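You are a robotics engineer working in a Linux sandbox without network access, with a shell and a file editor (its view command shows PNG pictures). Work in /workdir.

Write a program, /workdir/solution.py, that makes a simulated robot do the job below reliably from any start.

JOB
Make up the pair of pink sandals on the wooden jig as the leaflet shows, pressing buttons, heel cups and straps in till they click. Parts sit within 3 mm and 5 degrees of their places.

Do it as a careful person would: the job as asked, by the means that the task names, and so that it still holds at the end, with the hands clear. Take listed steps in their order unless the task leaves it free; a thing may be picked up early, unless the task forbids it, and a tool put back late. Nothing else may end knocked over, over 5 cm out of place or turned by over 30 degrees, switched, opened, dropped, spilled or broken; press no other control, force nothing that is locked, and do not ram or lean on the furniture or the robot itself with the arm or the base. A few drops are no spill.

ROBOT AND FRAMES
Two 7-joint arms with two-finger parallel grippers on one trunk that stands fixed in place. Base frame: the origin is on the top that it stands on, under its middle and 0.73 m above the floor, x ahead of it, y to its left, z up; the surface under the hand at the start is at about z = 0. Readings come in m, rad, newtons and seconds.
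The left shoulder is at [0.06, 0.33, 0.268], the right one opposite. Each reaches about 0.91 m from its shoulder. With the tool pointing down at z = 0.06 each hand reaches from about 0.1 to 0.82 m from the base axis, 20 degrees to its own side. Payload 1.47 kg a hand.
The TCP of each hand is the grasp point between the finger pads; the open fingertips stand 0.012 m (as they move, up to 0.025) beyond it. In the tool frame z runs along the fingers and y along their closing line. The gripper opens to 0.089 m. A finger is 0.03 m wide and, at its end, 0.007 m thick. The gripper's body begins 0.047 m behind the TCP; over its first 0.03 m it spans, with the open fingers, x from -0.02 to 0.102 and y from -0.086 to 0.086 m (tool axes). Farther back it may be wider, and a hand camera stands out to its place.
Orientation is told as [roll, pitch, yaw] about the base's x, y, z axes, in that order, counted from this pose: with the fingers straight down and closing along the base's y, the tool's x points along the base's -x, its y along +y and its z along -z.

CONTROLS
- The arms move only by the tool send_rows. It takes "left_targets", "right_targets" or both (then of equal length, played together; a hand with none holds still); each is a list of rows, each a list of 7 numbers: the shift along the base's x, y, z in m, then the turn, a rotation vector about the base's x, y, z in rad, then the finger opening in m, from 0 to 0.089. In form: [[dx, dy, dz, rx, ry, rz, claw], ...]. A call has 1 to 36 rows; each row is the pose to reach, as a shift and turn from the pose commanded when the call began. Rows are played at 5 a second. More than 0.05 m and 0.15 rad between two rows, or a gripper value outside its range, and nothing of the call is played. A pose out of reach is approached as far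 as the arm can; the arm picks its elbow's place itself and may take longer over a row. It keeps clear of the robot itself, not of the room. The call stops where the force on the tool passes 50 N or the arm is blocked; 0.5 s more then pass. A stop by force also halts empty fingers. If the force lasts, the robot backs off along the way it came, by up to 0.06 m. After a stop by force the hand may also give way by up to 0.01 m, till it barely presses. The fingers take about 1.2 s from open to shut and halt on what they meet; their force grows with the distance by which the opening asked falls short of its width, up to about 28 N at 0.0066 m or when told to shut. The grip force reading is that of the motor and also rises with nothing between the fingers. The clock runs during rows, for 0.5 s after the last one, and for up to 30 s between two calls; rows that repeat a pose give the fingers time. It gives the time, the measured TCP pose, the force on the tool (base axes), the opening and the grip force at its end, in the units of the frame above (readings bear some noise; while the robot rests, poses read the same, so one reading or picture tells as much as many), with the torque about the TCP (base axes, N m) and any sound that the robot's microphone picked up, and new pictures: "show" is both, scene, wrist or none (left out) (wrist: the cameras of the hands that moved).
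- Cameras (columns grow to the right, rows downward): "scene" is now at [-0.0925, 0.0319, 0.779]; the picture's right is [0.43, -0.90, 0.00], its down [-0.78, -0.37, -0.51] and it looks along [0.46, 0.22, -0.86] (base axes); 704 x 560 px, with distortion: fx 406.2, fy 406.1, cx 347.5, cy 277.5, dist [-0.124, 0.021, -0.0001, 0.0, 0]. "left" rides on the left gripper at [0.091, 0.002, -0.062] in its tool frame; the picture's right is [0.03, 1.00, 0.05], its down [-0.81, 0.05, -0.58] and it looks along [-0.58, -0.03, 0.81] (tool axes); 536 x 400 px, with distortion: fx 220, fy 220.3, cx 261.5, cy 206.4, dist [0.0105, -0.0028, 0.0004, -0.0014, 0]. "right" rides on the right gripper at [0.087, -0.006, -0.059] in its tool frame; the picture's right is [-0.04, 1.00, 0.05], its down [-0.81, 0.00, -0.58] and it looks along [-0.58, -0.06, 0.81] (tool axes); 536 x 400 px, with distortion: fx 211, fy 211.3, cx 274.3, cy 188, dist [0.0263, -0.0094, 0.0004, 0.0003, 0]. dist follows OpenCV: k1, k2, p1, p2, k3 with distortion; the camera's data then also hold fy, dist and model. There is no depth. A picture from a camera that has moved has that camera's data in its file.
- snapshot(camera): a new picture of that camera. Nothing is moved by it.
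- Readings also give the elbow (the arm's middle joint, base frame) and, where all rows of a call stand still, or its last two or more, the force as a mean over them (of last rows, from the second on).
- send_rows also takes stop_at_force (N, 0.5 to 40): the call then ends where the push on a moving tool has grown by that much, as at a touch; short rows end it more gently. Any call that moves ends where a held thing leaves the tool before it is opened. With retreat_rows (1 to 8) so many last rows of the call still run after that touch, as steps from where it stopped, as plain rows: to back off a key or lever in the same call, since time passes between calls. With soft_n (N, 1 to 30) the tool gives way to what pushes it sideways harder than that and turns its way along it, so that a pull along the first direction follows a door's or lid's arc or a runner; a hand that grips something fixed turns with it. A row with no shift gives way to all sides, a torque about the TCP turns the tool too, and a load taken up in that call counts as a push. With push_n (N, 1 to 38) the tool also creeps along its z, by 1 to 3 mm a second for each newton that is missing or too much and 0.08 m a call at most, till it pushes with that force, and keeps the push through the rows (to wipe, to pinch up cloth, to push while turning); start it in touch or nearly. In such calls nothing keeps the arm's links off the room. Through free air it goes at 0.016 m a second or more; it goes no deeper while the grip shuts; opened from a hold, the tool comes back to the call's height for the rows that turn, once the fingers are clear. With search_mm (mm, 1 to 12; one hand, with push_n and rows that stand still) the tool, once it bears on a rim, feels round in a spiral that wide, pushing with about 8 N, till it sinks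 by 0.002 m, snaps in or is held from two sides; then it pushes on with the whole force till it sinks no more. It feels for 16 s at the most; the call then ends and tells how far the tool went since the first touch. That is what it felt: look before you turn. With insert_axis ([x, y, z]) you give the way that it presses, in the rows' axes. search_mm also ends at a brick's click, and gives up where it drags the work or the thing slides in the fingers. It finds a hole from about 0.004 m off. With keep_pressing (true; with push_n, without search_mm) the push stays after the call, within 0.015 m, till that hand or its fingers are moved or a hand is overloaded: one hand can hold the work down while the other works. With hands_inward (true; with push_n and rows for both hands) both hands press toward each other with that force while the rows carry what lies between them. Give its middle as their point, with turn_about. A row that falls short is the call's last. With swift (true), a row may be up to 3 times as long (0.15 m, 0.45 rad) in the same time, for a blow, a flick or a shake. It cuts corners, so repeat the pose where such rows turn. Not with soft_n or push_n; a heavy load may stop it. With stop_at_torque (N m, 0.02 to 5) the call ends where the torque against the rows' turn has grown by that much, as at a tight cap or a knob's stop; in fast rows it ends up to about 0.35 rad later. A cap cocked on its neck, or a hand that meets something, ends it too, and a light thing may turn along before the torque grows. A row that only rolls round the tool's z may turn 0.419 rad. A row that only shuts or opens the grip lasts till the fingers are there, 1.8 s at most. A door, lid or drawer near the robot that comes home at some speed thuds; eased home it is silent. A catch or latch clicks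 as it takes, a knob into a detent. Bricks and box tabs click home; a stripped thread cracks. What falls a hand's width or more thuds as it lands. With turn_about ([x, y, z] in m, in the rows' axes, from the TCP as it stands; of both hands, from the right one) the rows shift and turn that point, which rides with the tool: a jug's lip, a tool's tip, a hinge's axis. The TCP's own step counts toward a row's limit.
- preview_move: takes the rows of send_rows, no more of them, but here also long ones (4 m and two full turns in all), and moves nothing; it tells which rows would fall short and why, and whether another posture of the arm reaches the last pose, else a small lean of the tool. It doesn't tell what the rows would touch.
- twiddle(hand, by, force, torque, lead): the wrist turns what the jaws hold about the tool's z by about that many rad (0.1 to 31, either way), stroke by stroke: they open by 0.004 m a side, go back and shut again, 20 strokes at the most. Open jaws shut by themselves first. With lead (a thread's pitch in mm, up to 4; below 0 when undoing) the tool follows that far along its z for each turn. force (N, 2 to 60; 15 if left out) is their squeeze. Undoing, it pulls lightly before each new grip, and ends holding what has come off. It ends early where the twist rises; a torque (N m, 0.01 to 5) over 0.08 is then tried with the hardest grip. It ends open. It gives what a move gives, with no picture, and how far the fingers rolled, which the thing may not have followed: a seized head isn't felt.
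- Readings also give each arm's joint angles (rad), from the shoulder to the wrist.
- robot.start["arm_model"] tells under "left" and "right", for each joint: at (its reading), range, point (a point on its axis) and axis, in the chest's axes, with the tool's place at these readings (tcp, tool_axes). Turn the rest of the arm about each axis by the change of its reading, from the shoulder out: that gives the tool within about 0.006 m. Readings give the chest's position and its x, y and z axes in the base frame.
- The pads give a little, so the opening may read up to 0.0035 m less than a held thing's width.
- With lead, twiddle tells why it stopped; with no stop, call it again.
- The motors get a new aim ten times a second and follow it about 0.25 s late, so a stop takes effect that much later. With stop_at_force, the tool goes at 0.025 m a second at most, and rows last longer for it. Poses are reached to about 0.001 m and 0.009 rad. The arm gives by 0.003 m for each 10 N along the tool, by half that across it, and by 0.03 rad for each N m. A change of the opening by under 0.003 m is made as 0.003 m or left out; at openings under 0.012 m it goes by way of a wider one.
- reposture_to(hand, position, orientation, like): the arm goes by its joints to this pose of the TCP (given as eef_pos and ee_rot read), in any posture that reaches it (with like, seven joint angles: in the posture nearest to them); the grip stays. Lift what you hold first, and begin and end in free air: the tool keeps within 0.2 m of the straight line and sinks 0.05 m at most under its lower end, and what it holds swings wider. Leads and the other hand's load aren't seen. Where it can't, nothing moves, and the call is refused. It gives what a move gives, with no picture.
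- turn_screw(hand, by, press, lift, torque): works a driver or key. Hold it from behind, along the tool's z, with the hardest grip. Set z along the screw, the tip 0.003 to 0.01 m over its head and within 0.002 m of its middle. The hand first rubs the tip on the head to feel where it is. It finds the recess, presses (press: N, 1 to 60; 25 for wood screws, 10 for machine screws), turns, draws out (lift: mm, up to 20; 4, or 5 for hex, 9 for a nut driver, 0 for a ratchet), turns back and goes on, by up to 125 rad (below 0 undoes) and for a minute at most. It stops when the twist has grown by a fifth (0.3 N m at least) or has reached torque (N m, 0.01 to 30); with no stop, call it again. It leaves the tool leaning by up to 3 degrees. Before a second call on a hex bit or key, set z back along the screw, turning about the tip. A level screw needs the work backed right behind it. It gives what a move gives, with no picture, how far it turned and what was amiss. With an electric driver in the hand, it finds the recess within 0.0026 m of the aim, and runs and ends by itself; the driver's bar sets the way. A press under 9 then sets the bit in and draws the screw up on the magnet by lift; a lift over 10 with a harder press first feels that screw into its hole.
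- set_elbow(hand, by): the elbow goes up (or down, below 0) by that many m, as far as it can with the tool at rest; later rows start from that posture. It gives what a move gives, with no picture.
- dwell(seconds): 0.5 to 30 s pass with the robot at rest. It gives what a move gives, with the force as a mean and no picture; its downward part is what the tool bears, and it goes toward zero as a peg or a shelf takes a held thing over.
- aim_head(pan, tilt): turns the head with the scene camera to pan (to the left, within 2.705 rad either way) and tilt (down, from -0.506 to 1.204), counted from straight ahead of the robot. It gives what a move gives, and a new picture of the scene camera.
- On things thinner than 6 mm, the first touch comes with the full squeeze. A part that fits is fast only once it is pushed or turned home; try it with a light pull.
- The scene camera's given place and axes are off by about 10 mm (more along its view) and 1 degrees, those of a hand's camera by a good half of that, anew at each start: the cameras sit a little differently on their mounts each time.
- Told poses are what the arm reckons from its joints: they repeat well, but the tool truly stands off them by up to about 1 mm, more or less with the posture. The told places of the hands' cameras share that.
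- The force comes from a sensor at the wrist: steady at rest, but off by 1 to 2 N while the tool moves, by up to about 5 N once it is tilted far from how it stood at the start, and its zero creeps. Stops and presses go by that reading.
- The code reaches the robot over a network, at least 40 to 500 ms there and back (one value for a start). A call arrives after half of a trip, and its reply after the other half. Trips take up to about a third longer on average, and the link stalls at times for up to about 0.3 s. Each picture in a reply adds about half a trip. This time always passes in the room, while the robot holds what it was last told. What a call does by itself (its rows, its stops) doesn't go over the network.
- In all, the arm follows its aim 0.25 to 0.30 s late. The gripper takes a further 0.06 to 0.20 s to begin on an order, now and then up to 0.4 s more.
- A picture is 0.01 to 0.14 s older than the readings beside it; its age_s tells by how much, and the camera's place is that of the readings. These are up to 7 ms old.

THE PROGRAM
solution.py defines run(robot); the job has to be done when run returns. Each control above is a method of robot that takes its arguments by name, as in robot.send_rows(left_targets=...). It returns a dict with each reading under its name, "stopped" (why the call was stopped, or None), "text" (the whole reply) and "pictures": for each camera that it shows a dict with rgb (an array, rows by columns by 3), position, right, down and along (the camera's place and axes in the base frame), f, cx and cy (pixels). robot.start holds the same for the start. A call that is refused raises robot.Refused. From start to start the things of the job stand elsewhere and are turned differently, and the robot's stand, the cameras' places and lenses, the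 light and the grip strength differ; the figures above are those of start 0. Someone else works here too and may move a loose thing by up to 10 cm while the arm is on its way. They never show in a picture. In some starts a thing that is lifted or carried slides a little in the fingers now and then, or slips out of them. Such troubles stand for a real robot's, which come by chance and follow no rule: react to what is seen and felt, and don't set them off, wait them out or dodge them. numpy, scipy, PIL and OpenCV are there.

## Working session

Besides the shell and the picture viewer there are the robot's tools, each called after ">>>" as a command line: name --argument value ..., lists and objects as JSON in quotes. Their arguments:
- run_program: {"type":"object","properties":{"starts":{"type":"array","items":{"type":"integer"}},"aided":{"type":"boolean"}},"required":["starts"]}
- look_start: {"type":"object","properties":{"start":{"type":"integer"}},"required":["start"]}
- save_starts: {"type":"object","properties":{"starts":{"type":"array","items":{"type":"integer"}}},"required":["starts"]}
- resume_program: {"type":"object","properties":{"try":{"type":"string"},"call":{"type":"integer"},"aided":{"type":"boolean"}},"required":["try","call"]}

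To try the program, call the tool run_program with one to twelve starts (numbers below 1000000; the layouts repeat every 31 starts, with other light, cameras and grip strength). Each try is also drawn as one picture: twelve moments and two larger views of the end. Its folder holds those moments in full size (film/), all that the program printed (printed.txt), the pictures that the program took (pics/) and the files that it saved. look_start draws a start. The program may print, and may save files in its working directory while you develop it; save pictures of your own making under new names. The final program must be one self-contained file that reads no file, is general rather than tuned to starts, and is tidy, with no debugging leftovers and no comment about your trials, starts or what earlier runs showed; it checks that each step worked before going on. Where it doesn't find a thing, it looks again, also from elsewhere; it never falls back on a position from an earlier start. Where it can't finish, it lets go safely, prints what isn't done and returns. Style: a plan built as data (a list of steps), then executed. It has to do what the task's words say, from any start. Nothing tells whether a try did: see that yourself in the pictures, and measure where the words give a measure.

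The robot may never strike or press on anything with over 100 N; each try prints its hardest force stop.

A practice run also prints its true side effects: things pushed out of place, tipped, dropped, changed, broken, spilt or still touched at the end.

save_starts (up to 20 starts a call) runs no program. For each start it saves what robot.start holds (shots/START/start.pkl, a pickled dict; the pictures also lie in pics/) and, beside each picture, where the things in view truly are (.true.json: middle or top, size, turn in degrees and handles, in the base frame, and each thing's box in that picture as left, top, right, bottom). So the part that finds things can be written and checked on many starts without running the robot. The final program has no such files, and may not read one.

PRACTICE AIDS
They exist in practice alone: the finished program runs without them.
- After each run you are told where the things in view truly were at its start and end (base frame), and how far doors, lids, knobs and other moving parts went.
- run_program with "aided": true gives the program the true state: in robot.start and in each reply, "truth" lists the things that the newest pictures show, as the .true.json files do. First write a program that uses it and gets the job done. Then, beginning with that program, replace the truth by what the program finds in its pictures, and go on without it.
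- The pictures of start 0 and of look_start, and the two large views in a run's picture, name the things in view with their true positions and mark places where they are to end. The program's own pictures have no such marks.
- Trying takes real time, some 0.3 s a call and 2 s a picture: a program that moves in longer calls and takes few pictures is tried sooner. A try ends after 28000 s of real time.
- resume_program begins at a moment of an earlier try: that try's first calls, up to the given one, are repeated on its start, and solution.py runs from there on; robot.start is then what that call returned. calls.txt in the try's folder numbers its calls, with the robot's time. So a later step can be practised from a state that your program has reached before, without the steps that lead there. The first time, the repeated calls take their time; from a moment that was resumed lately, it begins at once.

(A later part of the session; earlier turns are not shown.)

```bash
cd /workdir && cat src/20_arm.py src/25_view.py
```

```text
# ---------------------------------------------------------------- arms

DOWN = np.diag([-1.0, 1.0, -1.0])
GIVE = 0.4 * MM  # how far the tool yields to each newton


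class Setback(Exception):
    """An action did not go as it should; the step is begun again from a fresh look."""


class Arm:
    """One arm with its camera. Poses are true ones: the readings, corrected by the calibration."""

    def __init__(self, robot, name):
        self.robot, self.name = robot, name
        start = robot.start
        chest = frame(start["chest position"], np.array(start["chest axes"]).T)
        model = start["arm_model"][name]
        self.zero, self.limits = np.array(model["at"]), np.array(model["range"]).T + [[0.07], [-0.07]]
        self.pivots, self.axes = apply(chest, model["point"]), unit(model["axis"] @ chest[:3, :3].T)
        self.home = chest @ frame(model["tcp"], rot(rotvec(np.array(model["tool_axes"]).T)))
        self.shoulder = self.pivots[0]
        self.joint_errors, self.gains = np.zeros(7), np.ones(3, np.float32)
        self.clicks = self.losses = self.free_readings = 0
        self.read(start)
        self.aim, self.claw = self.told, min(self.opening, WIDE_OPEN)
        self.mount = self.told_mount = inv(self.told) @ told_camera(start["pictures"][name])

    def read(self, reply):
        self.joints = np.array(reply[self.name + "_joint angles"])
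        turn = Rotation.from_euler("xyz", reply[self.name + "_ee_rot"]).as_matrix()
        self.told = frame(reply[self.name + "_eef_pos"], turn @ DOWN)
        self.opening, self.force = reply[self.name + "_width"], np.array(reply[self.name + "_ft_force"])
        self.stopped = reply["stopped"]
        self.clicks += any(sound in str(reply.get("heard")) for sound in ("snap", "click"))
        self.losses += "left the tool" in str(self.stopped)

    @property
    def pose(self):
        return nudged(self.told, self.chain(self.joints)[2] @ self.joint_errors)

    def chain(self, joints):
        """The tool's pose, the joints' places and the Jacobian at these joint angles."""
        turn, shift, pivots, axes = np.eye(3), np.zeros(3), np.zeros((7, 3)), np.zeros((7, 3))
        for k in range(7):
            pivots[k], axes[k] = turn @ self.pivots[k] + shift, turn @ self.axes[k]
            turn = turn @ rot(self.axes[k] * (joints[k] - self.zero[k]))
            shift = pivots[k] - turn @ self.pivots[k]
        tool = frame(shift, turn) @ self.home
        return tool, pivots, np.r_[np.cross(axes, tool[:3, 3] - pivots).T, axes.T]

    def solve(self, goal, joints):
        """Joint angles for the goal, found from the given ones with the elbow kept up; or None."""
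        low, high = self.limits
        joints = np.clip(joints, low, high)
        for count in range(40):
            tool, _, jacobian = self.chain(joints)
            weights = np.array([1, 1, 1, .2, .2, .2])
            error, jacobian = gap(goal, tool) * weights, jacobian * weights[:, None]
            wish = -0.5 * joints[2] * np.eye(7)[2] * (count < 20)
            for _ in range(2):
                step = wish + jacobian.T @ np.linalg.solve(jacobian @ jacobian.T + 1e-4 * np.eye(6),
                                                           error - jacobian @ wish)
                held = ((joints <= low) & (step < 0)) | ((joints >= high) & (step > 0))
                jacobian[:, held] = 0
            if abs(step).max() < 0.002:
                break
            joints = np.clip(joints + step * min(1, 0.5 / abs(step).max()), low, high)
        return joints if norm(error) < 0.001 and joints[3] > 0.62 and abs(joints[4]) < 2.2 else None

    def strain(self, tools):
        """A rough cost of each tool pose: the arm stretched or folded, or the wrist near the end of its roll."""
        axis = tools[..., :3, 2]
        knuckle = tools[..., :3, 3] - 0.247 * axis - self.shoulder
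        outward = unit(knuckle * (1, 1, 0))
        outward = unit(outward - axis * (outward * axis).sum(-1, keepdims=True))
        stretch, roll = norm(knuckle - 0.076 * outward, axis=-1), (tools[..., :3, 0] * outward).sum(-1)
        return (np.interp(stretch, (0.12, 0.24, 0.56, 0.655), (0.6, 0, 0, 0.6), np.inf, np.inf)
                + np.interp(roll, (-0.98, -0.85), (0.6, 0)))

    def intrusion(self, points):
        """For each set of points on this hand, how deep the deepest lies in the head's post or an arm's stand."""
        other_arm = self.shoulder[:2] * (1, -1), np.interp(points[..., 2], (0.1, 0.18), (0.065, 0.125))
        posts = (self.shoulder[:2], 0.065), ((0, 0), 0.06), other_arm
        return np.max([(radius - norm(points[..., :2] - place, axis=-1)).max(-1) for place, radius in posts], 0)

    def posture(self, goal):
        """Comfortable joint angles for the goal, or None."""
        if np.isinf(self.strain(goal)):
            return None
        heading = bearing(apply(goal, (0, 0, -0.247)) - self.shoulder)
        seed = np.array([heading * self.axes[0, 2], 0.2, 0, 2, 0, 1.2, 0])
        roll = wrapped(bearing(goal[:3, 0]) - bearing(self.chain(seed)[0][:3, 0]))
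        roll *= np.sign(self.chain(seed)[2][5, 6])
        rolls = [roll] if abs(roll) < 2.2 else [roll, roll - np.sign(roll) * 2 * np.pi]
        found = [self.solve(goal, np.r_[seed[:6], roll]) for roll in rolls]
        found = [joints for joints in found if joints is not None]
        return min(found, key=lambda q: abs(q[2]) + 0.06 * abs(q[6] - self.joints[6]), default=None)

    def aims(self, legs, pace):
        """Aims at even steps along each leg, which is a pose to go straight to or a curve of poses."""
        error = self.chain(self.joints)[2] @ self.joint_errors
        aims = [self.aim]
        for leg in legs:
            knots = [aims[-1]] + [nudged(pose, -error) for pose in np.reshape(leg, (-1, 4, 4))]
            steps = np.array([gap(b, a) for a, b in itertools.pairwise(knots)])
            lengths = np.maximum(norm(steps[:, :3], axis=1) / pace, norm(steps[:, 3:], axis=1) / 0.145) + 1e-6
            ends = np.r_[0, np.cumsum(lengths)]
            for station in np.linspace(0, ends[-1], int(ends[-1]) + 2)[1:]:
                k = np.searchsorted(ends, station) - 1
                aims.append(nudged(knots[k], steps[k] * (station - ends[k]) / lengths[k]))
        return aims[1:] or aims

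    def rows(self, aims):
        """The aims as the robot takes them; turns count on beyond a half turn."""
        rows, last = [], np.zeros(3)
        for aim in aims:
            shift, turn = np.split(gap(aim, self.aim), 2)
            last = turn - 2 * np.pi * unit(turn) * (norm(turn - last) > np.pi)
            rows.append([*shift.tolist(), *last.tolist(), self.claw])
        return {self.name + "_targets": rows}

    def move(self, *legs, claw=None, pace=0.048, rest=0, **options):
        """Moves along the legs, then stands for rest rows; tells whether it got through without a stop."""
        if claw is not None:
            self.claw = float(np.clip(claw, 0, WIDE_OPEN))
        aims = self.aims(legs, pace)
        aims += aims[-1:] * rest
        for first in range(0, len(aims), 36):
            batch = aims[first:first + 36]
            self.read(self.robot.send_rows(**self.rows(batch), **options))
            self.track(batch[-1])
            if self.stopped:
                return False
        return True

    def track(self, aim):
        """Keeps up with the commanded pose, which the robot doesn't tell: a mean of where the free tool stands."""
        lag = gap(self.told, aim)
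        if self.stopped or norm(lag[:3]) > 0.03:
            self.aim, self.free_readings = nudged(self.told, np.r_[-GIVE * self.force, 0, 0, 0]), 0
        elif norm(self.force) < 3:
            self.free_readings += 1
            self.aim = nudged(aim, lag / min(self.free_readings, 5))
        else:
            self.aim = aim

    def shift(self, by, **options):
        """Moves the commanded pose by a vector, wherever the tool stands."""
        return self.move(nudged(self.aim, gap(self.pose, self.told) + np.r_[by, 0, 0, 0]), **options)

    def settle(self, goal):
        """Goes to a goal close by, and makes up for what the joints fall short of it sideways."""
        through = self.move(goal, pace=0.01)
        for _ in range(3):
            miss = gap(goal, self.pose)[:3] * (1, 1, 0)
            through = through and (norm(miss) < 0.4 * MM or self.shift(0.8 * miss))
        if not through:
            raise Setback(self.stopped)

    def can_follow(self, *legs):
        aims = self.aims(legs, 0.048)
        return "fall short" not in self.robot.preview_move(**self.rows(aims[::-(len(aims) // 36 + 1)][::-1]))["text"]

    def swing(self, goal, joints):
        """Goes to the goal by the joints, into the posture nearest to the given one."""
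        angles = Rotation.from_matrix(goal[:3, :3] @ DOWN).as_euler("xyz")
        self.read(self.robot.reposture_to(hand=self.name, position=goal[:3, 3].tolist(),
                                          orientation=angles.tolist(), like=joints.tolist()))
        self.aim, self.free_readings = goal, 2

    def lookout(self, heading, distance, turn, lean, height):
        """A tool pose by its place about the arm's stand; angles are in degrees."""
        place = self.shoulder * (1, 1, 0) + rot(Z * heading * DEG) @ (distance, 0, height)
        return frame(place, rot(Z * (heading + turn) * DEG) @ rot(Y * lean * DEG) @ DOWN)

    def aloft(self, pose, height):
        """The pose lifted to a height, upright, and at an easy distance from the arm's stand."""
        place = self.shoulder + 0.36 * unit((apply(pose, -0.2 * Z) - self.shoulder) * (1, 1, 0))
        return at_height(frame(place, levelling(-pose[:3, 2]) @ pose[:3, :3]), height)

    def facing(self, target, distance, yaw, lean):
        """The tool pose in which the camera looks at the target, leaning from straight down toward yaw."""
        axis = self.mount[:3, 2]
        turn = rot(Z * yaw) @ rot(Y * (np.arctan2(-axis[0], axis[2]) - lean)) @ DOWN
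        return frame(target - turn @ apply(self.mount, Z * distance), turn)

    def look(self):
        return View(self, self.robot.snapshot(camera=self.name)["pictures"][self.name])


# ---------------------------------------------------------------- pictures and calibration

def told_camera(picture):
    return frame(picture["position"], rot(rotvec(np.c_[picture["right"], picture["down"], picture["along"]])))


class Grid:
    """Square cells between two corners in the xy plane of a pose; x runs along the first index."""

    def __init__(self, low, high, step, pose=np.eye(4)):
        self.pose, self.step = pose @ frame((*low, 0)), step
        self.size = tuple(round((b - a) / step) for a, b in zip(low, high))

    def places(self, cells):
        return cells * self.step @ self.pose[:3, :2].T + self.pose[:3, 3]

    def cells(self, places):
        cells = (places - self.pose[:3, 3]) @ self.pose[:3, :2] / self.step + 0.5
        return cells.astype(np.int32).clip(0, np.subtract(self.size, 1))

    def hull(self, places):
        """The cells that lie among these places."""
        corners = cv2.convexHull(self.cells(places)[:, ::-1].copy())
        return cv2.fillConvexPoly(np.zeros(self.size, np.uint8), corners, 1) > 0


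class View:
    """A hand camera's picture, freed of lens distortion, and where it was taken from."""

    def __init__(self, arm, picture):
        self.arm, self.opening = arm, arm.opening
        self.lens = np.array([[picture["f"], 0, picture["cx"] - 0.5],
                              [0, picture.get("fy", picture["f"]), picture["cy"] - 0.5], [0, 0, 1]])
        height, width = picture["rgb"].shape[:2]
        warp = cv2.initUndistortRectifyMap(self.lens, np.array(picture.get("dist", np.zeros(5))), None,
                                           self.lens, (width, height), cv2.CV_32FC1)
        self.raw = cv2.remap(picture["rgb"], *warp, cv2.INTER_CUBIC, borderMode=cv2.BORDER_REPLICATE)
        self.filled = (warp[0] > 0) & (warp[0] < width - 1) & (warp[1] > 0) & (warp[1] < height - 1)
        self.told = told_camera(picture) @ inv(arm.told_mount)
        self.jacobian = arm.chain(arm.joints)[2]
        self.features = None
        self.update()

    def update(self):
        """Takes up the arm's present calibration."""
        self.tool = nudged(self.told, self.jacobian @ self.arm.joint_errors)
        self.pose = self.tool @ self.arm.mount
        self.eye = self.pose[:3, 3]
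        self.rgb = cv2.GaussianBlur(self.raw * self.arm.gains, (0, 0), 0.6)
        free = self.filled & (self.shadow(hand_shape(self.opening), self.tool, 1) == 0)
        self.free = cv2.erode(free.astype(np.uint8), np.ones((5, 5)), borderValue=0)
        pixels = np.indices(free.shape)[::-1, 2::4, 2::4]
        steepness = -unit(self.rays(pixels.reshape(2, -1).T))[:, 2].reshape(pixels.shape[1:]).astype(np.float32)
        self.steepness = (cv2.resize(steepness, free.shape[::-1]) - 0.3).clip(0) * self.free

    def project(self, points):
        seen = (points - self.eye) @ (self.pose[:3, :3] @ self.lens.T)
        return seen[..., :2] / np.maximum(seen[..., 2:], 1e-3)

    def rays(self, pixels):
        return np.c_[pixels, np.ones(len(pixels))] @ np.linalg.inv(self.lens).T @ self.pose[:3, :3].T

    def shows(self, pixels):
        shown = (pixels > 0).all(-1) & (pixels < np.array(self.free.shape[::-1]) - 1).all(-1)
        columns, rows = pixels[shown].round().astype(int).T
        shown[shown] = self.free[rows, columns] > 0
        return shown

    def flatten(self, image, grid, height=0):
        """An image of this view laid onto a grid, and how well the view shows each cell."""
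        plane = grid.pose @ frame(Z * height)
        warp = self.lens @ (inv(self.pose) @ plane)[:3, [1, 0, 3]] * (grid.step, grid.step, 1)
        return [cv2.warpPerspective(layer, warp, grid.size[::-1], flags=cv2.INTER_LINEAR | cv2.WARP_INVERSE_MAP)
                for layer in (image, self.steepness)]

    def tint(self, material):
        """For each pixel, from 0 to 1, how surely it has the material's colour."""
        red, green, blue = np.log(self.rgb + 10).transpose(2, 0, 1)
        red, blue = red - green, blue - green
        if material == "pink":
            return ((np.minimum(red + blue, 3 * (red - blue)) - 0.2) / 0.3).clip(0, 1)
        return ((-red - abs(blue + 0.03) - 0.17) / 0.2).clip(0, 1)

    def shadow(self, shape, pose, scale):
        """The pixels that the shape would cover."""
        mask = np.zeros(self.raw.shape[:2], np.uint8)
        points = apply(pose, shape.points * scale)
        front = np.linalg.det((points - self.eye)[shape.faces]) < 0
        for corners in (self.project(points).clip(-2000, 2000) * 8).round().astype(np.int32)[shape.faces[front]]:
            cv2.fillConvexPoly(mask, corners, 1, shift=3)
        return mask


def balance_colours(arm, views):
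    """Sets the camera's gains so that the bench top in front of the robot comes out a middle grey."""
    samples = [view.flatten(view.raw, Grid((0.05, -0.3), (0.5, 0.3), 0.005)) for view in views if view.arm is arm]
    levels = np.log(np.vstack([colours[weight > 0] for colours, weight in samples]) + 1.0)
    hues = levels - levels.mean(1, keepdims=True)
    hue = np.median(hues, 0)
    for _ in range(5):
        hue = hues[np.argsort(norm(hues - hue, axis=1))[:len(hues) // 3]].mean(0)
    arm.gains = (100 / np.exp(hue + np.median(levels))).astype(np.float32)


def feature_tracks(views):
    """Spots seen in three views or more: for each sighting its view, its spot and its camera ray."""
    for view in views:
        if view.features is None:
            sift = cv2.SIFT_create(nfeatures=1000, contrastThreshold=0.012, enable_precise_upscale=True)
            spots, looks = sift.detectAndCompute(cv2.cvtColor(view.raw, cv2.COLOR_RGB2GRAY), view.free)
            rays = view.rays(np.array([spot.pt for spot in spots])) @ view.pose[:3, :3]
            view.features = rays, np.sqrt(looks / looks.sum(1, keepdims=True))
    groups = {}
    for (i, one), (j, other) in itertools.combinations(enumerate(views), 2):
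        likeness = one.features[1] @ other.features[1].T
        a, b = np.arange(len(likeness)), likeness.argmax(1)
        clear = (likeness.argmax(0)[b] == a) & (1 - likeness[a, b] < 0.65 * (1 - np.partition(likeness, -2)[:, -2]))
        a, b = a[clear], b[clear]
        u, v = one.features[0][a] @ one.pose[:3, :3].T, other.features[0][b] @ other.pose[:3, :3].T
        across, base = np.cross(u, v), other.eye - one.eye
        depths = [(np.cross(base, ray) * across).sum(1) / ((across ** 2).sum(1) + 1e-12) for ray in (v, u)]
        meet = (abs(unit(across) @ base) < 0.03) & (np.minimum(*depths) > 0.06) & (np.maximum(*depths) < 0.8)
        for p, q in zip(a[meet], b[meet]):
            group = groups.get((i, p), {(i, p)}) | groups.get((j, q), {(j, q)})
            groups.update(dict.fromkeys(group, group))
    tracks = sorted({tuple(sorted(group)) for group in groups.values()})
    tracks = [track for track in tracks if 3 <= len(track) == len(dict(track))]
    if len(tracks) < 30:
        raise Setback("the pictures have too little in common to calibrate the cameras")
    seen_in, spot, number = np.array([(i, k, p) for k, track in enumerate(tracks) for i, p in track]).T
    return seen_in, spot, np.array([views[i].features[0][p] for i, p in zip(seen_in, number)])


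def calibrate(arms, views):
    """Finds how each camera sits on its hand and how far the joints misread; returns the spots located."""
    seen_in, spot, rays = feature_tracks(views)
    spreads = np.r_[[0.02] * 3, [0.03] * 3, [0.0008] * 7]
    firsts = np.flatnonzero(np.diff(spot, prepend=-1))

    def settings(state):
        return {arm: (nudged(arm.told_mount, values[:6]), values[6:])
                for arm, values in zip(arms, state.reshape(len(arms), -1) * spreads)}

    def locate(state):
        setting = settings(state)
        cameras = np.array([nudged(view.told, view.jacobian @ setting[view.arm][1]) @ setting[view.arm][0]
                            for view in views])[seen_in]
        turns, eyes = cameras[:, :3, :3], cameras[:, :3, 3]
        sight = unit(np.einsum("nij,nj->ni", turns, rays))
        across = (np.eye(3) - sight[:, :, None] * sight[:, None]) * ((weights / depths) ** 2)[:, None, None]
        hold = np.add.reduceat(across, firsts) + 1e-9 * np.eye(3)
        places = np.linalg.solve(hold, np.add.reduceat(across @ eyes[:, :, None], firsts))[:, :, 0]
        seen = np.einsum("nji,nj->ni", turns, places[spot] - eyes)
        depth = np.maximum(seen[:, 2], 0.03)
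        return (seen[:, :2] / depth[:, None] - rays[:, :2]) * views[0].lens[0, 0], depth, places, hold

    state, weights, depths = np.zeros(len(arms) * len(spreads)), np.ones(len(spot)), np.full(len(spot), 0.3)
    for spread in np.geomspace(24, 0.7, 14):
        misses, depths, _, _ = locate(state)
        weights = 1 / (1 + (misses ** 2).sum(1) / spread ** 2)
        misses, distances, _, hold = locate(state)
        trust = weights * (distances > 0.06) * (np.linalg.eigvalsh(hold)[spot, 0] > 0.1)
        slope = np.array([(locate(state + 1e-3 * e)[0] - misses) * trust[:, None] * 1e3 for e in np.eye(len(state))])
        slope, misses = slope.reshape(len(state), -1), (misses * trust[:, None]).ravel()
        state -= np.linalg.solve(slope @ slope.T + 0.16 * np.eye(len(state)), slope @ misses + 0.16 * state)
    for arm, (mount, joint_errors) in settings(state).items():
        arm.mount, arm.joint_errors = mount, joint_errors
        balance_colours(arm, views)
    for view in views:
        view.update()
    misses, _, places, hold = locate(state)
    agreed = np.add.reduceat(norm(misses, axis=1) < 0.8, firsts) >= 3
    return places[agreed & (np.linalg.eigvalsh(hold)[:, 0] > 0.3)]
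```

```bash
cd /workdir && cat src/30_fit.py src/40_find.py
```

```text
# ---------------------------------------------------------------- fitting shapes to pictures

def first_hits(rays, triangles):
    """For rays from the origin: at what multiple each first meets a triangle, and which one."""
    a, b, c = triangles.transpose(1, 0, 2)
    walls = np.cross(a, b), np.cross(b, c), np.cross(c, a)
    volume = (walls[0] * c).sum(1)
    facing = np.flatnonzero(volume < 0)
    if not len(facing):
        return np.full(len(rays), np.inf), np.zeros(len(rays), int)
    u, v, w = (rays @ wall[facing].T for wall in walls)
    reach = np.where((u <= 0) & (v <= 0) & (w <= 0), volume[facing] / np.minimum(u + v + w, -1e-20), np.inf)
    return reach.min(1), facing[reach.argmin(1)]


class Contour:
    """Points along those edges of a shape that a view shows, about three pixels apart."""

    def __init__(self, view, shape, pose, scale, screens):
        self.view = view
        seen = apply(pose, shape.points * scale) - view.eye
        triangles = seen[shape.faces]
        front = np.linalg.det(triangles) < 0
        a, b, left, right, stuff = shape.edges.T
        mark = left < 0
        rim = front[left] != front[right]
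        seam = (shape.stuff[left] != shape.stuff[right]) & ~rim
        flip = np.where(rim, front[right], shape.stuff[right] > shape.stuff[left])
        stuff = np.where(flip, shape.stuff[right], stuff)
        drawn = np.where(mark, (seen[a] @ pose[:3, 2] < 0) == right, rim | ((shape.creases | seam) & front[left]))
        depth = seen @ view.pose[:3, 2]
        drawn &= (np.minimum(depth[a], depth[b]) > 0.02) & (stuff != MATERIALS.index("unseen"))
        a, b = np.where(flip, b, a)[drawn], np.where(flip, a, b)[drawn]
        pixels = view.project(seen + view.eye)
        along = pixels[b] - pixels[a]
        ends = np.r_[0, np.cumsum(np.minimum(norm(along, axis=1), 400))]
        stations = np.arange(1, ends[-1], max(3, ends[-1] / 450))
        edge = np.searchsorted(ends, stations) - 1
        share = ((stations - ends[edge]) / (ends[edge + 1] - ends[edge]))[:, None]
        points = shape.points[a[edge]] * (1 - share) + shape.points[b[edge]] * share
        outward = unit(along[edge]) @ [[0, 1], [-1, 0]]
        stuff, mark, rim = stuff[drawn][edge], (mark | seam)[drawn][edge], rim[drawn][edge]
        rays = apply(pose, points * scale) - view.eye
        pixels = view.project(rays + view.eye)
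        keep = view.shows(pixels)
        keep[keep] = first_hits(rays[keep], triangles)[0] > 0.994
        beyond = view.rays(pixels + 1.5 * outward) * (rays @ view.pose[:3, 2])[:, None]
        for screen in screens:
            for probe in (beyond, 2 * rays - beyond):
                keep[keep] = first_hits(probe[keep], screen - view.eye)[0] > 0.97
        reach, face = first_hits(beyond[keep], triangles)
        self.points, self.outward, self.stuff = points[keep], outward[keep], stuff[keep]
        self.signed = mark[keep] | (rim[keep] & (np.isinf(reach) | (shape.stuff[face] != self.stuff)))
        self.pixels = pixels[keep]

    def search(self, span):
        """Looks across the contour for the picture's edges: sets their offsets and their clarity."""
        steps = np.arange(-span - 2, span + 2.1, 0.5)
        spots = self.pixels[:, None] + steps[:, None] * self.outward[:, None]
        aside = (self.outward @ [[0, 1], [-1, 0]])[:, None]
        colours = sum(cv2.remap(self.view.rgb, (spots + k * aside).astype(np.float32), None, cv2.INTER_LINEAR,
                                borderMode=cv2.BORDER_REPLICATE) for k in (-1, 0, 1)) / 3
        mix = np.where(self.signed[:, None], MIXES[self.stuff], (.4, .3, .2))
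        level = (colours * mix[:, None]).sum(2)
        fall = level[:, 1:-5] + level[:, 2:-4] - level[:, 4:-2] - level[:, 5:-1]
        ridge = 2 * level[:, 3:-3] - 2 * np.maximum(level[:, :-6], level[:, 6:])
        line = (self.stuff == MATERIALS.index("line"))[:, None]
        strength = np.where(line, ridge, np.where(self.signed[:, None], fall, abs(fall)))
        crest = np.where(line, 2 * level[:, 3:-3] - level[:, :-6] - level[:, 6:], strength)
        light = colours.mean((1, 2))[:, None] + 25
        clarity = np.tanh(np.maximum(strength[:, 1:-1] - 3, 0) / (0.2 * light))
        before, peak, after = crest[:, :-2], crest[:, 1:-1], crest[:, 2:]
        clarity *= (peak >= before) & (peak > after)
        steps = steps[4:-4]
        best = np.arange(len(level)), (clarity / (1 + (steps / span) ** 2)).argmax(1)
        bend = np.minimum(before[best] - 2 * peak[best] + after[best], -1e-6)
        self.offsets = steps[best[1]] + np.clip(0.25 * (before[best] - after[best]) / bend, -.25, .25)
        self.clarity = clarity[best]

    def misses(self, pose, scale):
        pixels = self.view.project(apply(pose, self.points * scale))
        return ((pixels - self.pixels) * self.outward).sum(1) - self.offsets


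def contours(views, shape, pose, scale, span, screens=()):
    found = [Contour(view, shape, pose, scale, screens) for view in views]
    found = [contour for contour in found if len(contour.points) > 5]
    for contour in found:
        contour.search(span)
    return found


class Fit:
    """The pose in which a shape's edges best meet those in the views.

    slack: how far the guess may be off, as shifts and turns along the given axes, then in scale.
    score: the share of the shape's visible edges that the pictures bear out.
    """

    def __init__(self, views, shape, guess, scale, slack, spans=(7, 4, 2.5, 1.5), screens=(), axes=np.eye(3)):
        def posed(state):
            step = state * slack
            return nudged(guess, np.r_[axes @ step[:3], axes @ step[3:6]]), scale * (1 + step[6])

        def misses(state):
            return np.concatenate([contour.misses(*posed(state)) for contour in found])

        slack, state = np.array(slack, float), np.zeros(7)
        self.pose, self.scale, self.score, self.count = guess, scale, 0.0, 0
        for span in spans:
            found = contours(views, shape, *posed(state), span, screens)
            if not found:
                return
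            clarity = np.concatenate([contour.clarity for contour in found])
            trust = np.concatenate([np.where(contour.signed, 1, 0.4) for contour in found])
            miss = misses(state)
            slope = np.stack([(misses(state + 0.01 * e) - miss) / 0.01 for e in np.eye(7)], 1)
            step = np.zeros(7)
            for spread in span * np.array([1, .6, .4, .3, .25, .25]):
                weight = clarity * trust / (1 + ((miss + slope @ step) / spread) ** 2)
                step = -np.linalg.solve(slope.T * weight @ slope + np.eye(7), slope.T @ (weight * miss) + state)
            state = state + step
        met = np.minimum(clarity * 3, 1) * np.exp(-(misses(state) / 0.8) ** 2)
        self.pose, self.scale = posed(state)
        self.score, self.count = (met * trust).sum() / trust.sum(), len(met)


# ---------------------------------------------------------------- finding the jig and the parts

FAINT, LIKELY, SURE = 0.35, 0.42, 0.55  # scores of a fit
COLOURED = {"pink": UPPERS, "teal": ("button",)}

# The ways in which each kind of part comes to rest: its own direction that then points up.
RESTS = {"button": [Z, X, -Z], "heel cup": [Z, X, unit((-0.44, 0, -0.9))]}
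RESTS.update({kind: [Z] for kind in SOLES}, **{kind: [Z, X, -Z] for kind in STRAPS})


class Part:
    """The jig or a part of the kit, and where it was last seen. Once fitted, a part has its seat."""

    def __init__(self, kind, side, fit):
        self.kind, self.side, self.shape = kind, side, SHAPES[kind, side]
        self.pose, self.scale, self.score = fit.pose, fit.scale, fit.score
        self.evidence = (fit.score - 0.35) * fit.count
        self.seat, self.clicked = None, False

    @property
    def middle(self):
        return apply(self.pose, self.shape.middle * self.scale)

    @property
    def skin(self):
        return apply(self.pose, self.shape.skin * self.scale)

    @property
    def triangles(self):
        return apply(self.pose, self.shape.points * self.scale)[self.shape.faces]


def cover(view, parts):
    """The pixels of a view that these parts take up, with a small margin."""
    mask = sum((view.shadow(part.shape, part.pose, part.scale) for part in parts), np.zeros_like(view.free))
    return cv2.dilate(mask, np.ones((5, 5))) > 0


def best_views(views, place, count):
    """The views that show the place from nearest and steepest."""
    views = [view for view in views if view.shows(view.project(place + 0.03 * np.array([X, -X, Y, -Y]))).sum() > 2]
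    return sorted(views, key=lambda view: norm(view.eye - place) ** 2 / (view.eye - place)[2])[:count]


def edge_field(views, grid, height):
    """The direction of the edge that the views show in each cell, as a complex number of twice its angle."""
    total, weights = 0, 1e-4
    for view in views:
        colours, weight = view.flatten(view.rgb, grid, height)
        along_x, along_y = np.gradient(cv2.GaussianBlur(np.log(colours + 10), (0, 0), 0.7), axis=(0, 1))
        field = ((along_x + 1j * along_y) ** 2).sum(2)
        weight = cv2.erode(weight, np.ones((5, 5))) ** 3
        total, weights = total + weight * field / (abs(field) + 0.01), weights + weight
    return ndimage.gaussian_filter(total / weights, 0.8)


def outline_matches(field, grid, loops, count):
    """The best places for any of the closed loops in a field of edges, as level poses."""
    spectrum, best, yaws = fft.fft2(field), np.zeros(grid.size), np.zeros(grid.size)
    for loop, yaw in itertools.product(loops, np.arange(0, 360, 4) * DEG):
        points = loop @ (1, 1j) * np.exp(1j * yaw) / grid.step
        along = np.roll(points, 1) - np.roll(points, -1)
        stencil = np.zeros(grid.size, np.complex64)
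        np.add.at(stencil, (points.real.round().astype(int), points.imag.round().astype(int)), -along / along.conj())
        score = fft.ifft2(spectrum * fft.fft2(stencil).conj()).real / len(points)
        yaws[score > best] = yaw
        best = np.maximum(best, score)
    peaks = np.argwhere((best == ndimage.maximum_filter(best, 15)) & (best > 0.2))
    peaks = sorted(peaks, key=lambda cell: -best[*cell])[:count]
    return [frame(grid.places(cell), rot(Z * yaws[*cell])) for cell in peaks]


def find_jig(views, low, high, spots):
    """The jig, whose size and height are those of the kit and the bench."""
    levels = np.arange(-0.01, 0.035, MM)
    top = levels[np.exp(-((spots[:, 2:] - levels) / 0.002) ** 2).sum(0).argmax()]
    corners = np.array(oblong(0, 0, 0, *JIG_SIZE))[:, :2] * MM
    rim = np.vstack(np.linspace(corners, np.roll(corners, -1, 0), 30, endpoint=False, axis=1))
    grid, sizes, found = Grid(low, high, 0.003), (0.91, 0.97, 1.03, 1.09), []
    for pose in outline_matches(edge_field(views, grid, top), grid, [rim * size for size in sizes], 3):
        near = best_views(views, pose[:3, 3], 5)
        for size, yaw in itertools.product(sizes, (0, np.pi)):
            guess = at_height(pose, top - THICKNESS["jig"] * MM) @ frame(axes=rot(Z * yaw))
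            fit = Fit(near, SHAPES["jig", 0], guess, size, (.005, .005, .004, 0, 0, .03, .03), (6, 4, 3, 2, 1.5))
            found.append(Part("jig", 0, fit))
        jig = max(found, key=lambda part: part.score)
        if jig.score > SURE:
            return jig
    raise Setback("the jig isn't to be seen")


def sole_kind(views, pose):
    """Which layer a sole at this pose is, by its colour."""
    samples = [view.flatten(view.rgb, Grid((-0.06, -0.015), (0.06, 0.015), 0.003, pose)) for view in views]
    red, green, blue = np.median(np.vstack([colours[weight > 0] for colours, weight in samples]), 0)
    return "outsole" if red < 90 and red < 1.4 * blue else "midsole" if red > 1.25 * green else "footbed"


def find_soles(views, low, high, jig, known):
    """The soles between two corners, other than those that are known."""
    grid, top = Grid(low, high, 0.003), jig.pose[2, 3] + 0.01
    loops, found = [outline(side) * MM * jig.scale for side in SIDES], []
    for pose in outline_matches(edge_field(views, grid, top), grid, loops, 12):
        pose, near = at_height(pose, top), best_views(views, pose[:3, 3], 4)
        if not near or any(part.kind in SOLES and norm(part.middle - pose[:3, 3]) < 0.012 for part in known):
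            continue
        kind, tries = sole_kind(near, pose), []
        for side, yaw in itertools.product(SIDES, (0, np.pi)):
            guess = pose @ frame(-Z * THICKNESS[kind] * MM, rot(Z * yaw))
            slack = (.005, .005, .005, .03, .03, .05, 0)
            tries.append(Part(kind, side, Fit(near, SHAPES[kind, side], guess, jig.scale, slack)))
        found.append(max(tries, key=lambda part: part.score))
    return found


def coloured_points(views, material, low, high, table):
    """The places over the bench where the views agree in showing the material's colour."""
    grid, tints, points = Grid(low, high, 0.003), [view.tint(material) for view in views], []
    for height in table + np.arange(0.002, 0.09, 0.004):
        tint, weight = np.stack([view.flatten(image, grid, height) for view, image in zip(views, tints)], 1)
        agreed = ((tint * weight).sum(0) > 0.6 * weight.sum(0)) & (((tint > 0.4) & (weight > 0)).sum(0) > 1)
        points.append(grid.places(np.argwhere(agreed)) + Z * height)
    return np.vstack(points)


def button_by_hole(views, button, screens):
    """The button, turned over if the views show its hole on the other face."""
    votes = 0
    for view in views:
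        toward = unit(view.eye - button.middle) @ button.pose[:3, 2]
        face = button.pose @ frame(Z * 8.5 * MM * (toward > 0))
        green, weight = view.flatten(view.rgb[..., 1].copy(), Grid((-0.007,) * 2, (0.008,) * 2, MM, face))
        if abs(toward) > 0.4 and weight.all():
            rim = np.median([green[0], green[-1], green[:, 0], green[:, -1]])
            hole = cv2.blur(green, (3, 3))[5:-5, 5:-5].min() < 0.6 * rim
            votes += (1 if hole == (toward < 0) else -1) / norm(view.eye - button.middle)
    if votes >= 0:
        return button
    pose = button.pose @ frame(2 * button.shape.middle * button.scale, rot(Y * np.pi))
    return Part("button", 0, Fit(views, button.shape, pose, button.scale, (.002,) * 3 + (.02, .02, 0, 0), screens=screens))


class Blob:
    """A spot of colour, as the views show it on small screens set square to their lines of sight."""
    STEP, CELLS = 0.003, 48

    def __init__(self, views, material, centre, known):
        self.material, self.centre, self.views, self.screens = material, centre, [], []
        self.neighbours = [part for part in known if norm(part.middle - centre) < 0.07 + part.shape.radius]
        alike = [part for part in self.neighbours if part.kind in COLOURED[material]]
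        corner = np.full(2, self.STEP * self.CELLS / 2)
        for view in best_views(views, centre, 6):
            axes = levelling(unit(centre - view.eye)).T
            odds, weight = view.flatten((view.tint(material) - 0.4) * ~cover(view, alike),
                                        Grid(-corner, corner, self.STEP, frame(centre, axes)))
            if (odds[16:-16, 16:-16] > 0).sum() > 12:
                self.views.append(view)
                self.screens.append((axes, fft.rfft2(odds * (weight > 0))))

    def poses(self, shape, scale, turns, floor, ceiling):
        """The poses, with the foot between two heights, in which the shape's coloured side best covers the spot."""
        coloured = shape.skin_stuff == MATERIALS.index(self.material)
        points, normals = (shape.skin[coloured] - shape.middle) * scale / self.STEP, shape.skin_normals[coloured]
        shifts, scores = np.argwhere(np.ones((17, 17, 19))) - (8, 8, 13), 0
        for axes, spectrum in self.screens:
            turn, point = np.nonzero(axes[:, 2] @ turns @ normals.T < 0)
            rows, columns = ((axes.T @ turns)[:, :2] @ points.T)[turn, :, point].round().astype(int).T
            stencils = np.zeros((len(turns), self.CELLS, self.CELLS), np.float32)
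            stencils[turn, rows, columns] = 1
            rows, columns = (shifts @ axes[:, :2] + self.CELLS / 2).round().astype(int).T
            scores += fft.irfft2(spectrum * fft.rfft2(stencils).conj())[:, rows, columns]
        feet = (turns[:, 2] @ (shape.solid - shape.middle).T).min(1, keepdims=True) * scale
        feet = feet + self.centre[2] + shifts[:, 2] * self.STEP
        scores[(feet < floor) | (feet > ceiling)] = -np.inf
        merit, poses = scores.max(1), []
        for _ in range(4):
            turn, shift = turns[merit.argmax()], shifts[scores[merit.argmax()].argmax()] * self.STEP
            poses.append(frame(self.centre + shift - turn @ shape.middle * scale, turn))
            merit[(turns * turn).sum((1, 2)) > 2.5] = -np.inf
        return poses

    def identify(self, scale, table):
        """The part that best explains the spot: one at rest, or else one that leans any way."""
        tries, screens = [], [part.triangles for part in self.neighbours]
        for leaning in (False, True):
            for kind in COLOURED[self.material]:
                turns = [rot(Z * yaw) @ levelling(up) for up in RESTS[kind] for yaw in np.arange(0, 360, 10) * DEG]
                turns = Rotation.random(1500, 0).as_matrix() if leaning else np.array(turns)
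                slack = (.004, .004, .004) + (.2 if leaning else .04,) * 2 + (.2, 0)
                for pose in self.poses(SHAPES[kind, 0], scale, turns, table - 0.003, table + (.06 if leaning else .016)):
                    fit = Fit(self.views, SHAPES[kind, 0], pose, scale, slack, (5, 4, 3, 2, 1.5), screens)
                    tries.append(Part(kind, 0, fit))
            best = max(tries, key=lambda part: part.evidence)
            if best.kind == "button":
                best = button_by_hole(self.views, best, screens)
            if best.score > SURE:
                break
        return best


def unexplained(points, views, part):
    """Those of the points that most views don't show within the part's outline."""
    votes = np.zeros(len(points))
    for view in best_views(views, part.middle, 8):
        pixels = view.project(points)
        shown = view.shows(pixels)
        columns, rows = pixels[shown].round().astype(int).T
        votes[shown] += cover(view, [part])[rows, columns] - 0.55
    return points[votes <= 0]


def find_small_parts(views, material, low, high, jig, known):
    """The parts of one colour between two corners, other than those that are known."""
    points, found = coloured_points(views, material, low, high, jig.pose[2, 3]), []
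    for part in known:
        if part.kind in COLOURED[material]:
            points = unexplained(points, views, part)
    for _ in range(14):
        crowd = max(KDTree(points).query_ball_point(points[::5], 0.035), key=len, default=[])
        if len(crowd) < 25:
            break
        blob = Blob(views, material, points[crowd].mean(0), known + found)
        points = np.delete(points, crowd, 0)
        if blob.views and (part := blob.identify(jig.scale, jig.pose[2, 3])).score > LIKELY:
            points = unexplained(points, views, part)
            found.append(part)
    return found
```

```bash
cd /workdir && cat src/50_bench.py src/60_plan.py
```

```text
# ---------------------------------------------------------------- the bench

KIT = Counter({("button", 0): 4, **{(kind, 0): 2 for kind in UPPERS},
               **{key: 1 for key in itertools.product(SOLES, SIDES)}})
WORK_AREA = (-0.1, -0.65), (0.98, 1.078)
LEAFLET_LEAN, LEAFLET_SIZE = np.tan(30 * DEG), (0.19, 0.42, 0.265)
RACK_HEIGHT, CLUTTER_HEIGHT = 0.0125, 0.06
MARGINS = SNUG, NEAR, WIDE = 0, 0.0075, 0.02


class Bench:
    """The jig, the parts that have been found, and a chart of how high everything else stands."""

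    def __init__(self, jig, parts):
        self.jig, self.parts = jig, parts
        self.scale, self.table = jig.scale, jig.pose[2, 3]
        self.grid = Grid((-0.7, -1.1), (0.5, 1.1), 0.0025, self.jig.pose)
        self.places = self.grid.places(np.stack(np.indices(self.grid.size), -1))
        self.heights = np.zeros(self.grid.size, np.float32)
        self.doubts = self.usable = self.heights

    @property
    def missing(self):
        return KIT - Counter((part.kind, part.side) for part in self.parts)

    def take_stock(self, views, low, high):
        """Adds those missing parts that the views show between two corners."""
        kinds, found = {kind for kind, _ in self.missing}, []
        if kinds & set(SOLES):
            found += find_soles(views, low, high, self.jig, self.parts)
        for material in COLOURED:
            if kinds & set(COLOURED[material]):
                found += find_small_parts(views, material, low, high, self.jig, self.parts)
        for part in sorted(found, key=lambda part: -part.score):
            twice = any(other.kind == part.kind and norm(other.middle - part.middle) < 0.012 for other in self.parts)
            if part.score > LIKELY and (part.kind, part.side) in self.missing and not twice:
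                self.parts.append(part)

    def surfaces(self, views):
        """The cells that look like wood, and those that look neither like it nor like the bare top."""
        votes, weights = 0, 1e-6
        for view in views:
            colours, weight = view.flatten(np.dstack([view.rgb, cover(view, self.parts)]), self.grid, 0.006)
            red, green, blue = np.log(colours[..., :3] + 10).transpose(2, 0, 1)
            red, blue, weight = red - green, blue - green, cv2.erode(weight ** 3 * (colours[..., 3] == 0), None)
            smooth = cv2.morphologyEx(green, cv2.MORPH_GRADIENT, np.ones((3, 3))) < 0.15
            looks = smooth & (np.hypot(red, blue) < 0.22), (red > 0.05) & (red - blue > 0.3) & (red + blue < 0.25)
            votes, weights = votes + weight * np.array(looks), weights + weight
        bare, wood = votes / weights
        other = ndimage.binary_closing((bare + wood < 0.3) & (weights > 0.01), iterations=2)
        nearest = ndimage.distance_transform_edt(weights < 0.01, return_distances=False, return_indices=True)
        return ndimage.binary_opening(wood[*nearest] > 0.5, iterations=4), ndimage.binary_opening(other, iterations=4)

    def chart(self, views, spots, arms):
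        """Charts the racks, other loose things, and the leaflets that lean in a row against the wall."""
        wood, other = self.surfaces(views)
        x, y, _ = apply(inv(self.jig.pose), self.places).transpose(2, 0, 1)
        for part in self.parts:
            if part.kind in SOLES or part.skin[:, 2].min() < self.table + 0.002:
                taken = self.grid.hull(part.skin)
                wood, other = wood & ~taken, other & ~taken
        spots = apply(inv(self.jig.pose), spots)
        edge, (depth, width, top) = JIG_SIZE[0] * MM * self.scale / 2, LEAFLET_SIZE
        printed = spots[(spots[:, 0] > edge) & (abs(spots[:, 1]) < width / 2) & (spots[:, 2] > 0.025)]
        foot = np.median(printed @ (1, 0, -LEAFLET_LEAN)) if len(printed) > 8 else edge + 0.02
        middles = np.array([part.middle for part in self.parts + [self.jig]])
        spread = abs(apply(inv(self.jig.pose), middles)[:, 1]).max() + 0.1
        leaflets = ((x - foot) / LEAFLET_LEAN).clip(0, top) * ((abs(y) < width / 2) | (abs(y) > spread))
        walls = (x > foot + depth) | (abs(y) > abs(y).max() - 0.01)
        self.heights = np.maximum.reduce([leaflets, walls, RACK_HEIGHT * ndimage.binary_erosion(wood)])
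        self.doubts = CLUTTER_HEIGHT * other
        self.usable = self.grid.hull(np.vstack([middles] + [arm.shoulder for arm in arms])) & (abs(y) < spread - 0.1)

    def on(self, seat):
        return next((part for part in self.parts if part.seat == seat), None)

    def on_jig(self, part):
        return (abs(apply(inv(self.jig.pose), part.middle)[:2]) < np.multiply(JIG_SIZE, MM * self.scale / 2)).all()

    def confirm(self, views, part, least, slack=1):
        """Whether the views show the part about where it is thought to be; if so, its pose is put right."""
        screens = [other.triangles for other in self.parts if other is not part
                   and norm(other.middle - part.middle) < other.shape.radius + part.shape.radius + 0.05]
        lean = 0.001 if part.kind in (*SOLES, "jig") else 0.01
        slack = (.003, .003, .0004 * slack, lean * slack, lean * slack, .04 * (part.kind != "button"), 0)
        fit = Fit(views, part.shape, part.pose, part.scale, slack, screens=screens)
        note("confirm", part.kind, fit.score, fit.count, gap(fit.pose, part.pose) * 1000, part=part, pose=fit.pose)
        if fit.score < least or fit.count < 20:
            return False
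        if part.kind == "button":
            seen = Part(part.kind, 0, fit)
            if button_by_hole(views, seen, screens) is not seen:
                return False
        part.pose = fit.pose
        return True


class Relief:
    """How high the bench is everywhere, with all parts on it but one, and that grown by some margins."""

    def __init__(self, bench, without=None):
        self.bench, heights = bench, np.zeros(bench.grid.size, np.float32)
        triangles = np.vstack([part.triangles for part in bench.parts + [bench.jig] if part is not without])
        triangles = triangles[np.argsort(triangles[..., 2].max(1))]
        for corners, top in zip(bench.grid.cells(triangles)[..., ::-1].copy(), triangles[..., 2].max(1)):
            cv2.fillConvexPoly(heights, corners, top - bench.table)
        heights = np.maximum(heights, bench.heights).astype(np.float32)
        self.levels = {}
        for margin, doubt in zip(MARGINS, (0, 0.4, 1)):
            disc = cv2.getStructuringElement(cv2.MORPH_ELLIPSE, (2 * round(margin / bench.grid.step) + 1,) * 2)
            self.levels[margin] = cv2.dilate(np.maximum(heights, doubt * bench.doubts, dtype=np.float32), disc)

    def sunk(self, points, margin):
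        """For each set of points, how deep the deepest lies in the relief."""
        cells = self.bench.grid.cells(points)
        return (self.levels[margin][cells[..., 0], cells[..., 1]] - points[..., 2]).max(-1) + self.bench.table

    def free_spots(self, radius, arms, count):
        """Places spread over the bare top, each with at least this much room around it."""
        taken = (self.levels[NEAR] > MM) | (arms[0].intrusion(self.bench.places[:, :, None]) > -0.04)
        room = ndimage.distance_transform_edt(~taken) * self.bench.grid.step * self.bench.usable
        merit = np.where(room > radius, room.clip(0, radius + 0.04), -np.inf)
        merit -= 0.1 * norm(self.bench.places - self.bench.jig.middle, axis=2)
        spots = []
        while len(spots) < count and np.isfinite(merit.max()):
            spots.append(self.bench.places.reshape(-1, 3)[merit.argmax()])
            merit[norm(self.bench.places - spots[-1], axis=2) < 0.08] = -np.inf
        return spots


# ---------------------------------------------------------------- choosing grips

# Where a part can be pinched, in mm: the middle between the fingers, their closing line, the direction
# from which they come by default, the width between them, and the half sizes of the patch that they bear on.
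# Only the first pinch of a kind holds it well enough to fit it; the others serve to move or turn it.
Pinch = namedtuple("Pinch", "middle closing coming width patch")
PINCHES = {(kind, side): [Pinch((x, y * side, THICKNESS[kind] / 2), rot(Z * side * yaw * DEG) @ Y, Z, width,
                                (14, THICKNESS[kind] / 2))
                          for x, y, yaw, width in ((-23, 2.6, 2.7, 54.8), (36, 0, 0, 70.4), (-45, 1.5, 3, 54.3))]
           for kind in SOLES for side in SIDES}
PINCHES.update({("outsole", side): PINCHES["outsole", side] + [
    Pinch((DOWELS[1][0], DOWELS[1][1] * side, 23), closing, Z, 6.1, (4, 11)) for closing in (X, Y)] for side in SIDES})
PINCHES["button", 0] = [Pinch((0, 0, 4), Y, Z, 23, (4, 4))]
PINCHES["heel cup", 0] = [Pinch((10, 0, 11), Y, Z, 45.2, (12, 10))] + [
    Pinch(rot(Z * yaw) @ (-17.1, 0, 22), rot(Z * yaw) @ X, Z, 11.4, (15, 9)) for yaw in (-0.6, 0, 0.6)]
PINCHES["buckle strap", 0] = [Pinch((0, 0, 6), Y, Z, 45.5, (9.5, 5.5)), Pinch((0, 0, 34.3), Z, X, 20.4, (15, 9.5))] + [
    Pinch((0, y, 20), X, Z, 19, (4, 12)) for y in (-17, 17)]
PINCHES["flower strap", 0] = [Pinch((0, 0, 5), Y, Z, 61.2, (9.5, 4.5)), Pinch((0, 0, 26.4), Z, X, 14.3, (15, 9.5))] + [
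    Pinch((0, y, 12), X, Z, 19, (4, 8)) for y in (-26, 26)]
CLEARANCE, HOVER = 1.4 * MM, 0.06

Transfer = namedtuple("Transfer", "arm pose grip width target final cost")


def twins(part, pose, fineness=1):
    """The poses in which a part looks as it does in this one."""
    count = {"button": 24 * fineness, **dict.fromkeys(STRAPS, 2)}.get(part.kind, 1)
    first = bearing(pose[2]) if part.kind == "button" else 0
    return [pose @ frame(axes=rot(Z * (first + k * 2 * np.pi / count))) for k in range(count)]


class Grips:
    """Every way to hold a kind of part: the tool's pose in the part's frame, and what speaks against it."""

    def __init__(self, part):
        rows = []
        for number, pinch in enumerate(PINCHES[part.kind, part.side]):
            width = pinch.width * MM * part.scale
            axes = np.c_[np.cross(pinch.coming, pinch.closing), pinch.closing, -pinch.coming]
            patch = np.array([(x * pinch.patch[0], 0, z * pinch.patch[1])
                              for x in np.linspace(-1, 1, 9) for z in np.linspace(-1, 1, 9)]) * part.scale
            hooked = number > 0 and pinch.patch[0] == 15
            asides = (0, -6, 6, -12, 12) if number == 0 and part.kind not in SOLES else (0,)
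            for angle, flip in itertools.product(np.arange(-180, 180, 15) * DEG, (0, np.pi)):
                turn = rot(Y * angle) @ rot(Z * flip)
                x, _, z = (patch @ turn).T
                depths = np.arange(z.max() - 2, z.min() + 2, -max(1.2, z.max() / (3.5 if number == 0 else 2)))
                for depth, aside in itertools.product(depths, asides):
                    share = np.mean(((15.5 - abs(x - aside)).clip(0, 1)) * (depth + 0.5 - z).clip(0, 1))
                    if share > 0.2 and not (hooked and abs(np.sin(angle)) > 0.55):
                        place = (np.array(pinch.middle) * part.scale + axes @ turn @ (aside, 0, depth)) * MM
                        pose = frame(place, axes @ turn) @ frame(-Z * fingertip(width))
                        cost = 1 + 1.5 * (1 - share) ** 2 + 0.01 * abs(aside) + 0.5 * (number > 0)
                        rows.append((pose, width, cost, number == 0))
        self.poses, self.widths, self.costs, self.firm = map(np.array, zip(*rows))
        hands = {width: hand_points(width) for width in set(self.widths)}
        self.fingers, self.bodies = (np.array([apply(pose, hands[width][k]) for pose, width, *_ in rows]) for k in (0, 1))


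class Planner:
    """Finds the safest chain of transfers that brings a part from where it lies to its seat."""

    def __init__(self, bench, arms, part, mishaps):
        self.bench, self.arms, self.part, self.mishaps = bench, arms, part, mishaps
        self.relief, self.grips = Relief(bench, part), Grips(part)

    def costs(self, pose, bare=False):
        """The cost of each arm and grip with the part at this pose, and how much too low the fingers would be."""
        tools = pose @ self.grips.poses
        lean = np.arccos(-tools[:, 2, 2].clip(-1, 1))
        costs, low = np.full((len(self.arms), len(tools)), np.inf, np.float32), np.zeros(len(tools), np.float32)
        chosen = np.flatnonzero(lean < 68 * DEG)
        if bare:
            deep = self.bench.table - pose[2, 3] - (self.grips.fingers[chosen] @ pose[2, :3]).min(1)
            close = deep
        else:
            fingers = apply(pose, self.grips.fingers[chosen])
            deep, close = self.relief.sunk(fingers, SNUG), self.relief.sunk(fingers, NEAR)
        low[chosen] = (deep + CLEARANCE).clip(0)
        bodies = apply(pose, self.grips.bodies[chosen]) + Z * low[chosen, None, None]
        cost = 0.4 * lean[chosen] ** 2 + np.interp(close - low[chosen], (-CLEARANCE, 0.005), (0, 0.4))
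        cost += np.interp(self.relief.sunk(bodies, NEAR), (-0.02, -0.006), (0, 0.3), right=np.inf)
        cost += np.interp(self.relief.sunk(bodies, WIDE), (-0.01, 0.02), (0, 0.5))
        for number, arm in enumerate(self.arms):
            cramp = np.interp(arm.intrusion(bodies), (-0.07, -0.008), (0, 0.8), right=np.inf)
            costs[number, chosen] = cost + cramp + arm.strain(tools[chosen])
        for arm, tool in self.mishaps:
            near, alike = norm((tools - tool)[:, :3, 3], axis=1) < 0.04, (tools * tool)[:, :3, :3].sum((1, 2)) > 2.85
            costs[self.arms.index(arm)] += near * (0.25 + 0.6 * alike)
        return costs, low

    def taking(self, pose):
        costs, low = self.costs(pose)
        return costs + np.interp(low, (0, 0.1 * MM, 2 * MM), (0, 0.5, 3), right=np.inf)

    def fitting(self, pose):
        lean = np.arccos(-self.grips.poses[:, 2, 2].clip(-1, 1))
        return self.taking(pose) + np.where(self.grips.firm & (lean < 20 * DEG), 5 * lean, np.inf)

    def stages(self):
        """Poses in which the part could rest on the bare top."""
        poses, shape = [], self.part.shape
        spots = self.relief.free_spots(shape.radius * (0.85 if self.part.kind in SOLES else 1) + 0.005, self.arms, 9)
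        for spot, up, yaw in itertools.product(spots, RESTS[self.part.kind], np.arange(0, 360, 30) * DEG):
            turn = rot(Z * yaw) @ levelling(up)
            foot = np.r_[turn[:2] @ shape.middle, (shape.solid @ turn[2]).min()] * self.part.scale
            poses.append(frame(spot - foot, turn))
        return poses

    def awkwardness(self, arm, tool):
        """What the arm's real posture adds to the cost of a tool pose."""
        joints = arm.posture(tool)
        if joints is None or arm.solve(raised(tool, HOVER), joints) is None:
            return np.inf
        pivots = arm.chain(joints)[1]
        forearm = np.vstack(np.linspace(pivots[5], pivots[3], 7)[:, None] + 0.05 * np.array([X, Y, Z, -X, -Y, -Z]))
        return (np.interp(self.relief.sunk(forearm, WIDE), (-0.06, -0.015), (0, 0.6), right=np.inf)
                + np.interp(norm(forearm[:, :2], axis=1).min(), (0.04, 0.08), (0.6, 0), np.inf)
                + abs(joints[2]) + 0.1 * abs(joints[4]))

    def cheapest(self, poses, taking, putting, starts, seats):
        """The first transfer of the cheapest chain from one of the first poses to one of the last; or None."""
        weighed = np.zeros(taking.shape, bool)
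        for _ in range(150):
            values = np.r_[np.full(len(poses) - seats, np.inf), np.zeros(seats)].astype(np.float32)
            for _ in range(4):
                onward = putting + values[:, None, None]
                totals = taking + (onward.min(0) + self.grips.costs).astype(np.float32)
                values[starts:-seats] = totals[starts:-seats].min((1, 2), initial=np.inf)
            state = totals[:starts].min((1, 2)).argmin()
            cost, ends = totals[state].min(), []
            if np.isinf(cost):
                break
            while state < len(poses) - seats and len(ends) < 8:
                arm, grip = np.unravel_index(totals[state].argmin(), totals.shape[1:])
                ends += [(state, arm, grip), (onward[:, arm, grip].argmin(), arm, grip)]
                state = ends[-1][0]
            added = 0
            for state, arm, grip in [end for end in ends if not weighed[end]]:
                extra = self.awkwardness(self.arms[arm], poses[state] @ self.grips.poses[grip])
                alike = state, arm, (self.grips.poses * self.grips.poses[grip])[:, :3, :3].sum((1, 2)) > 2.99
                taking[alike], putting[alike], weighed[alike] = taking[alike] + extra, putting[alike] + extra, True
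                added += extra
            if added < 0.25:
                (state, arm, grip), (target, *_) = ends[:2]
                return Transfer(self.arms[arm], poses[state], self.grips.poses[grip], self.grips.widths[grip],
                                poses[target], len(ends) == 2, cost + added)
        return None

    def transfer(self, seat):
        """The next transfer on the way to the seat's pose; or None."""
        starts, seats = twins(self.part, self.part.pose), twins(self.part, seat)
        first, last = [self.taking(pose) for pose in starts], [self.fitting(pose) for pose in seats]
        costs = np.array(first + last, np.float32)
        direct = self.cheapest(starts + seats, costs, costs.copy(), len(starts), len(seats))
        if direct and direct.cost < 2.6:
            return direct
        stages = self.stages()
        staged = [self.costs(pose, bare=True) for pose in stages]
        first, last = list(costs[:len(starts)]), list(costs[len(starts):])
        taking = first + [cost + np.where(low > 0, np.inf, 0) for cost, low in staged] + last
        putting = first + [cost + np.interp(low, (0, 0.014), (0, 3), right=np.inf) for cost, low in staged] + last
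        return self.cheapest(starts + stages + seats, np.array(taking, np.float32), np.array(putting, np.float32),
                             len(starts), len(seats)) or direct
```

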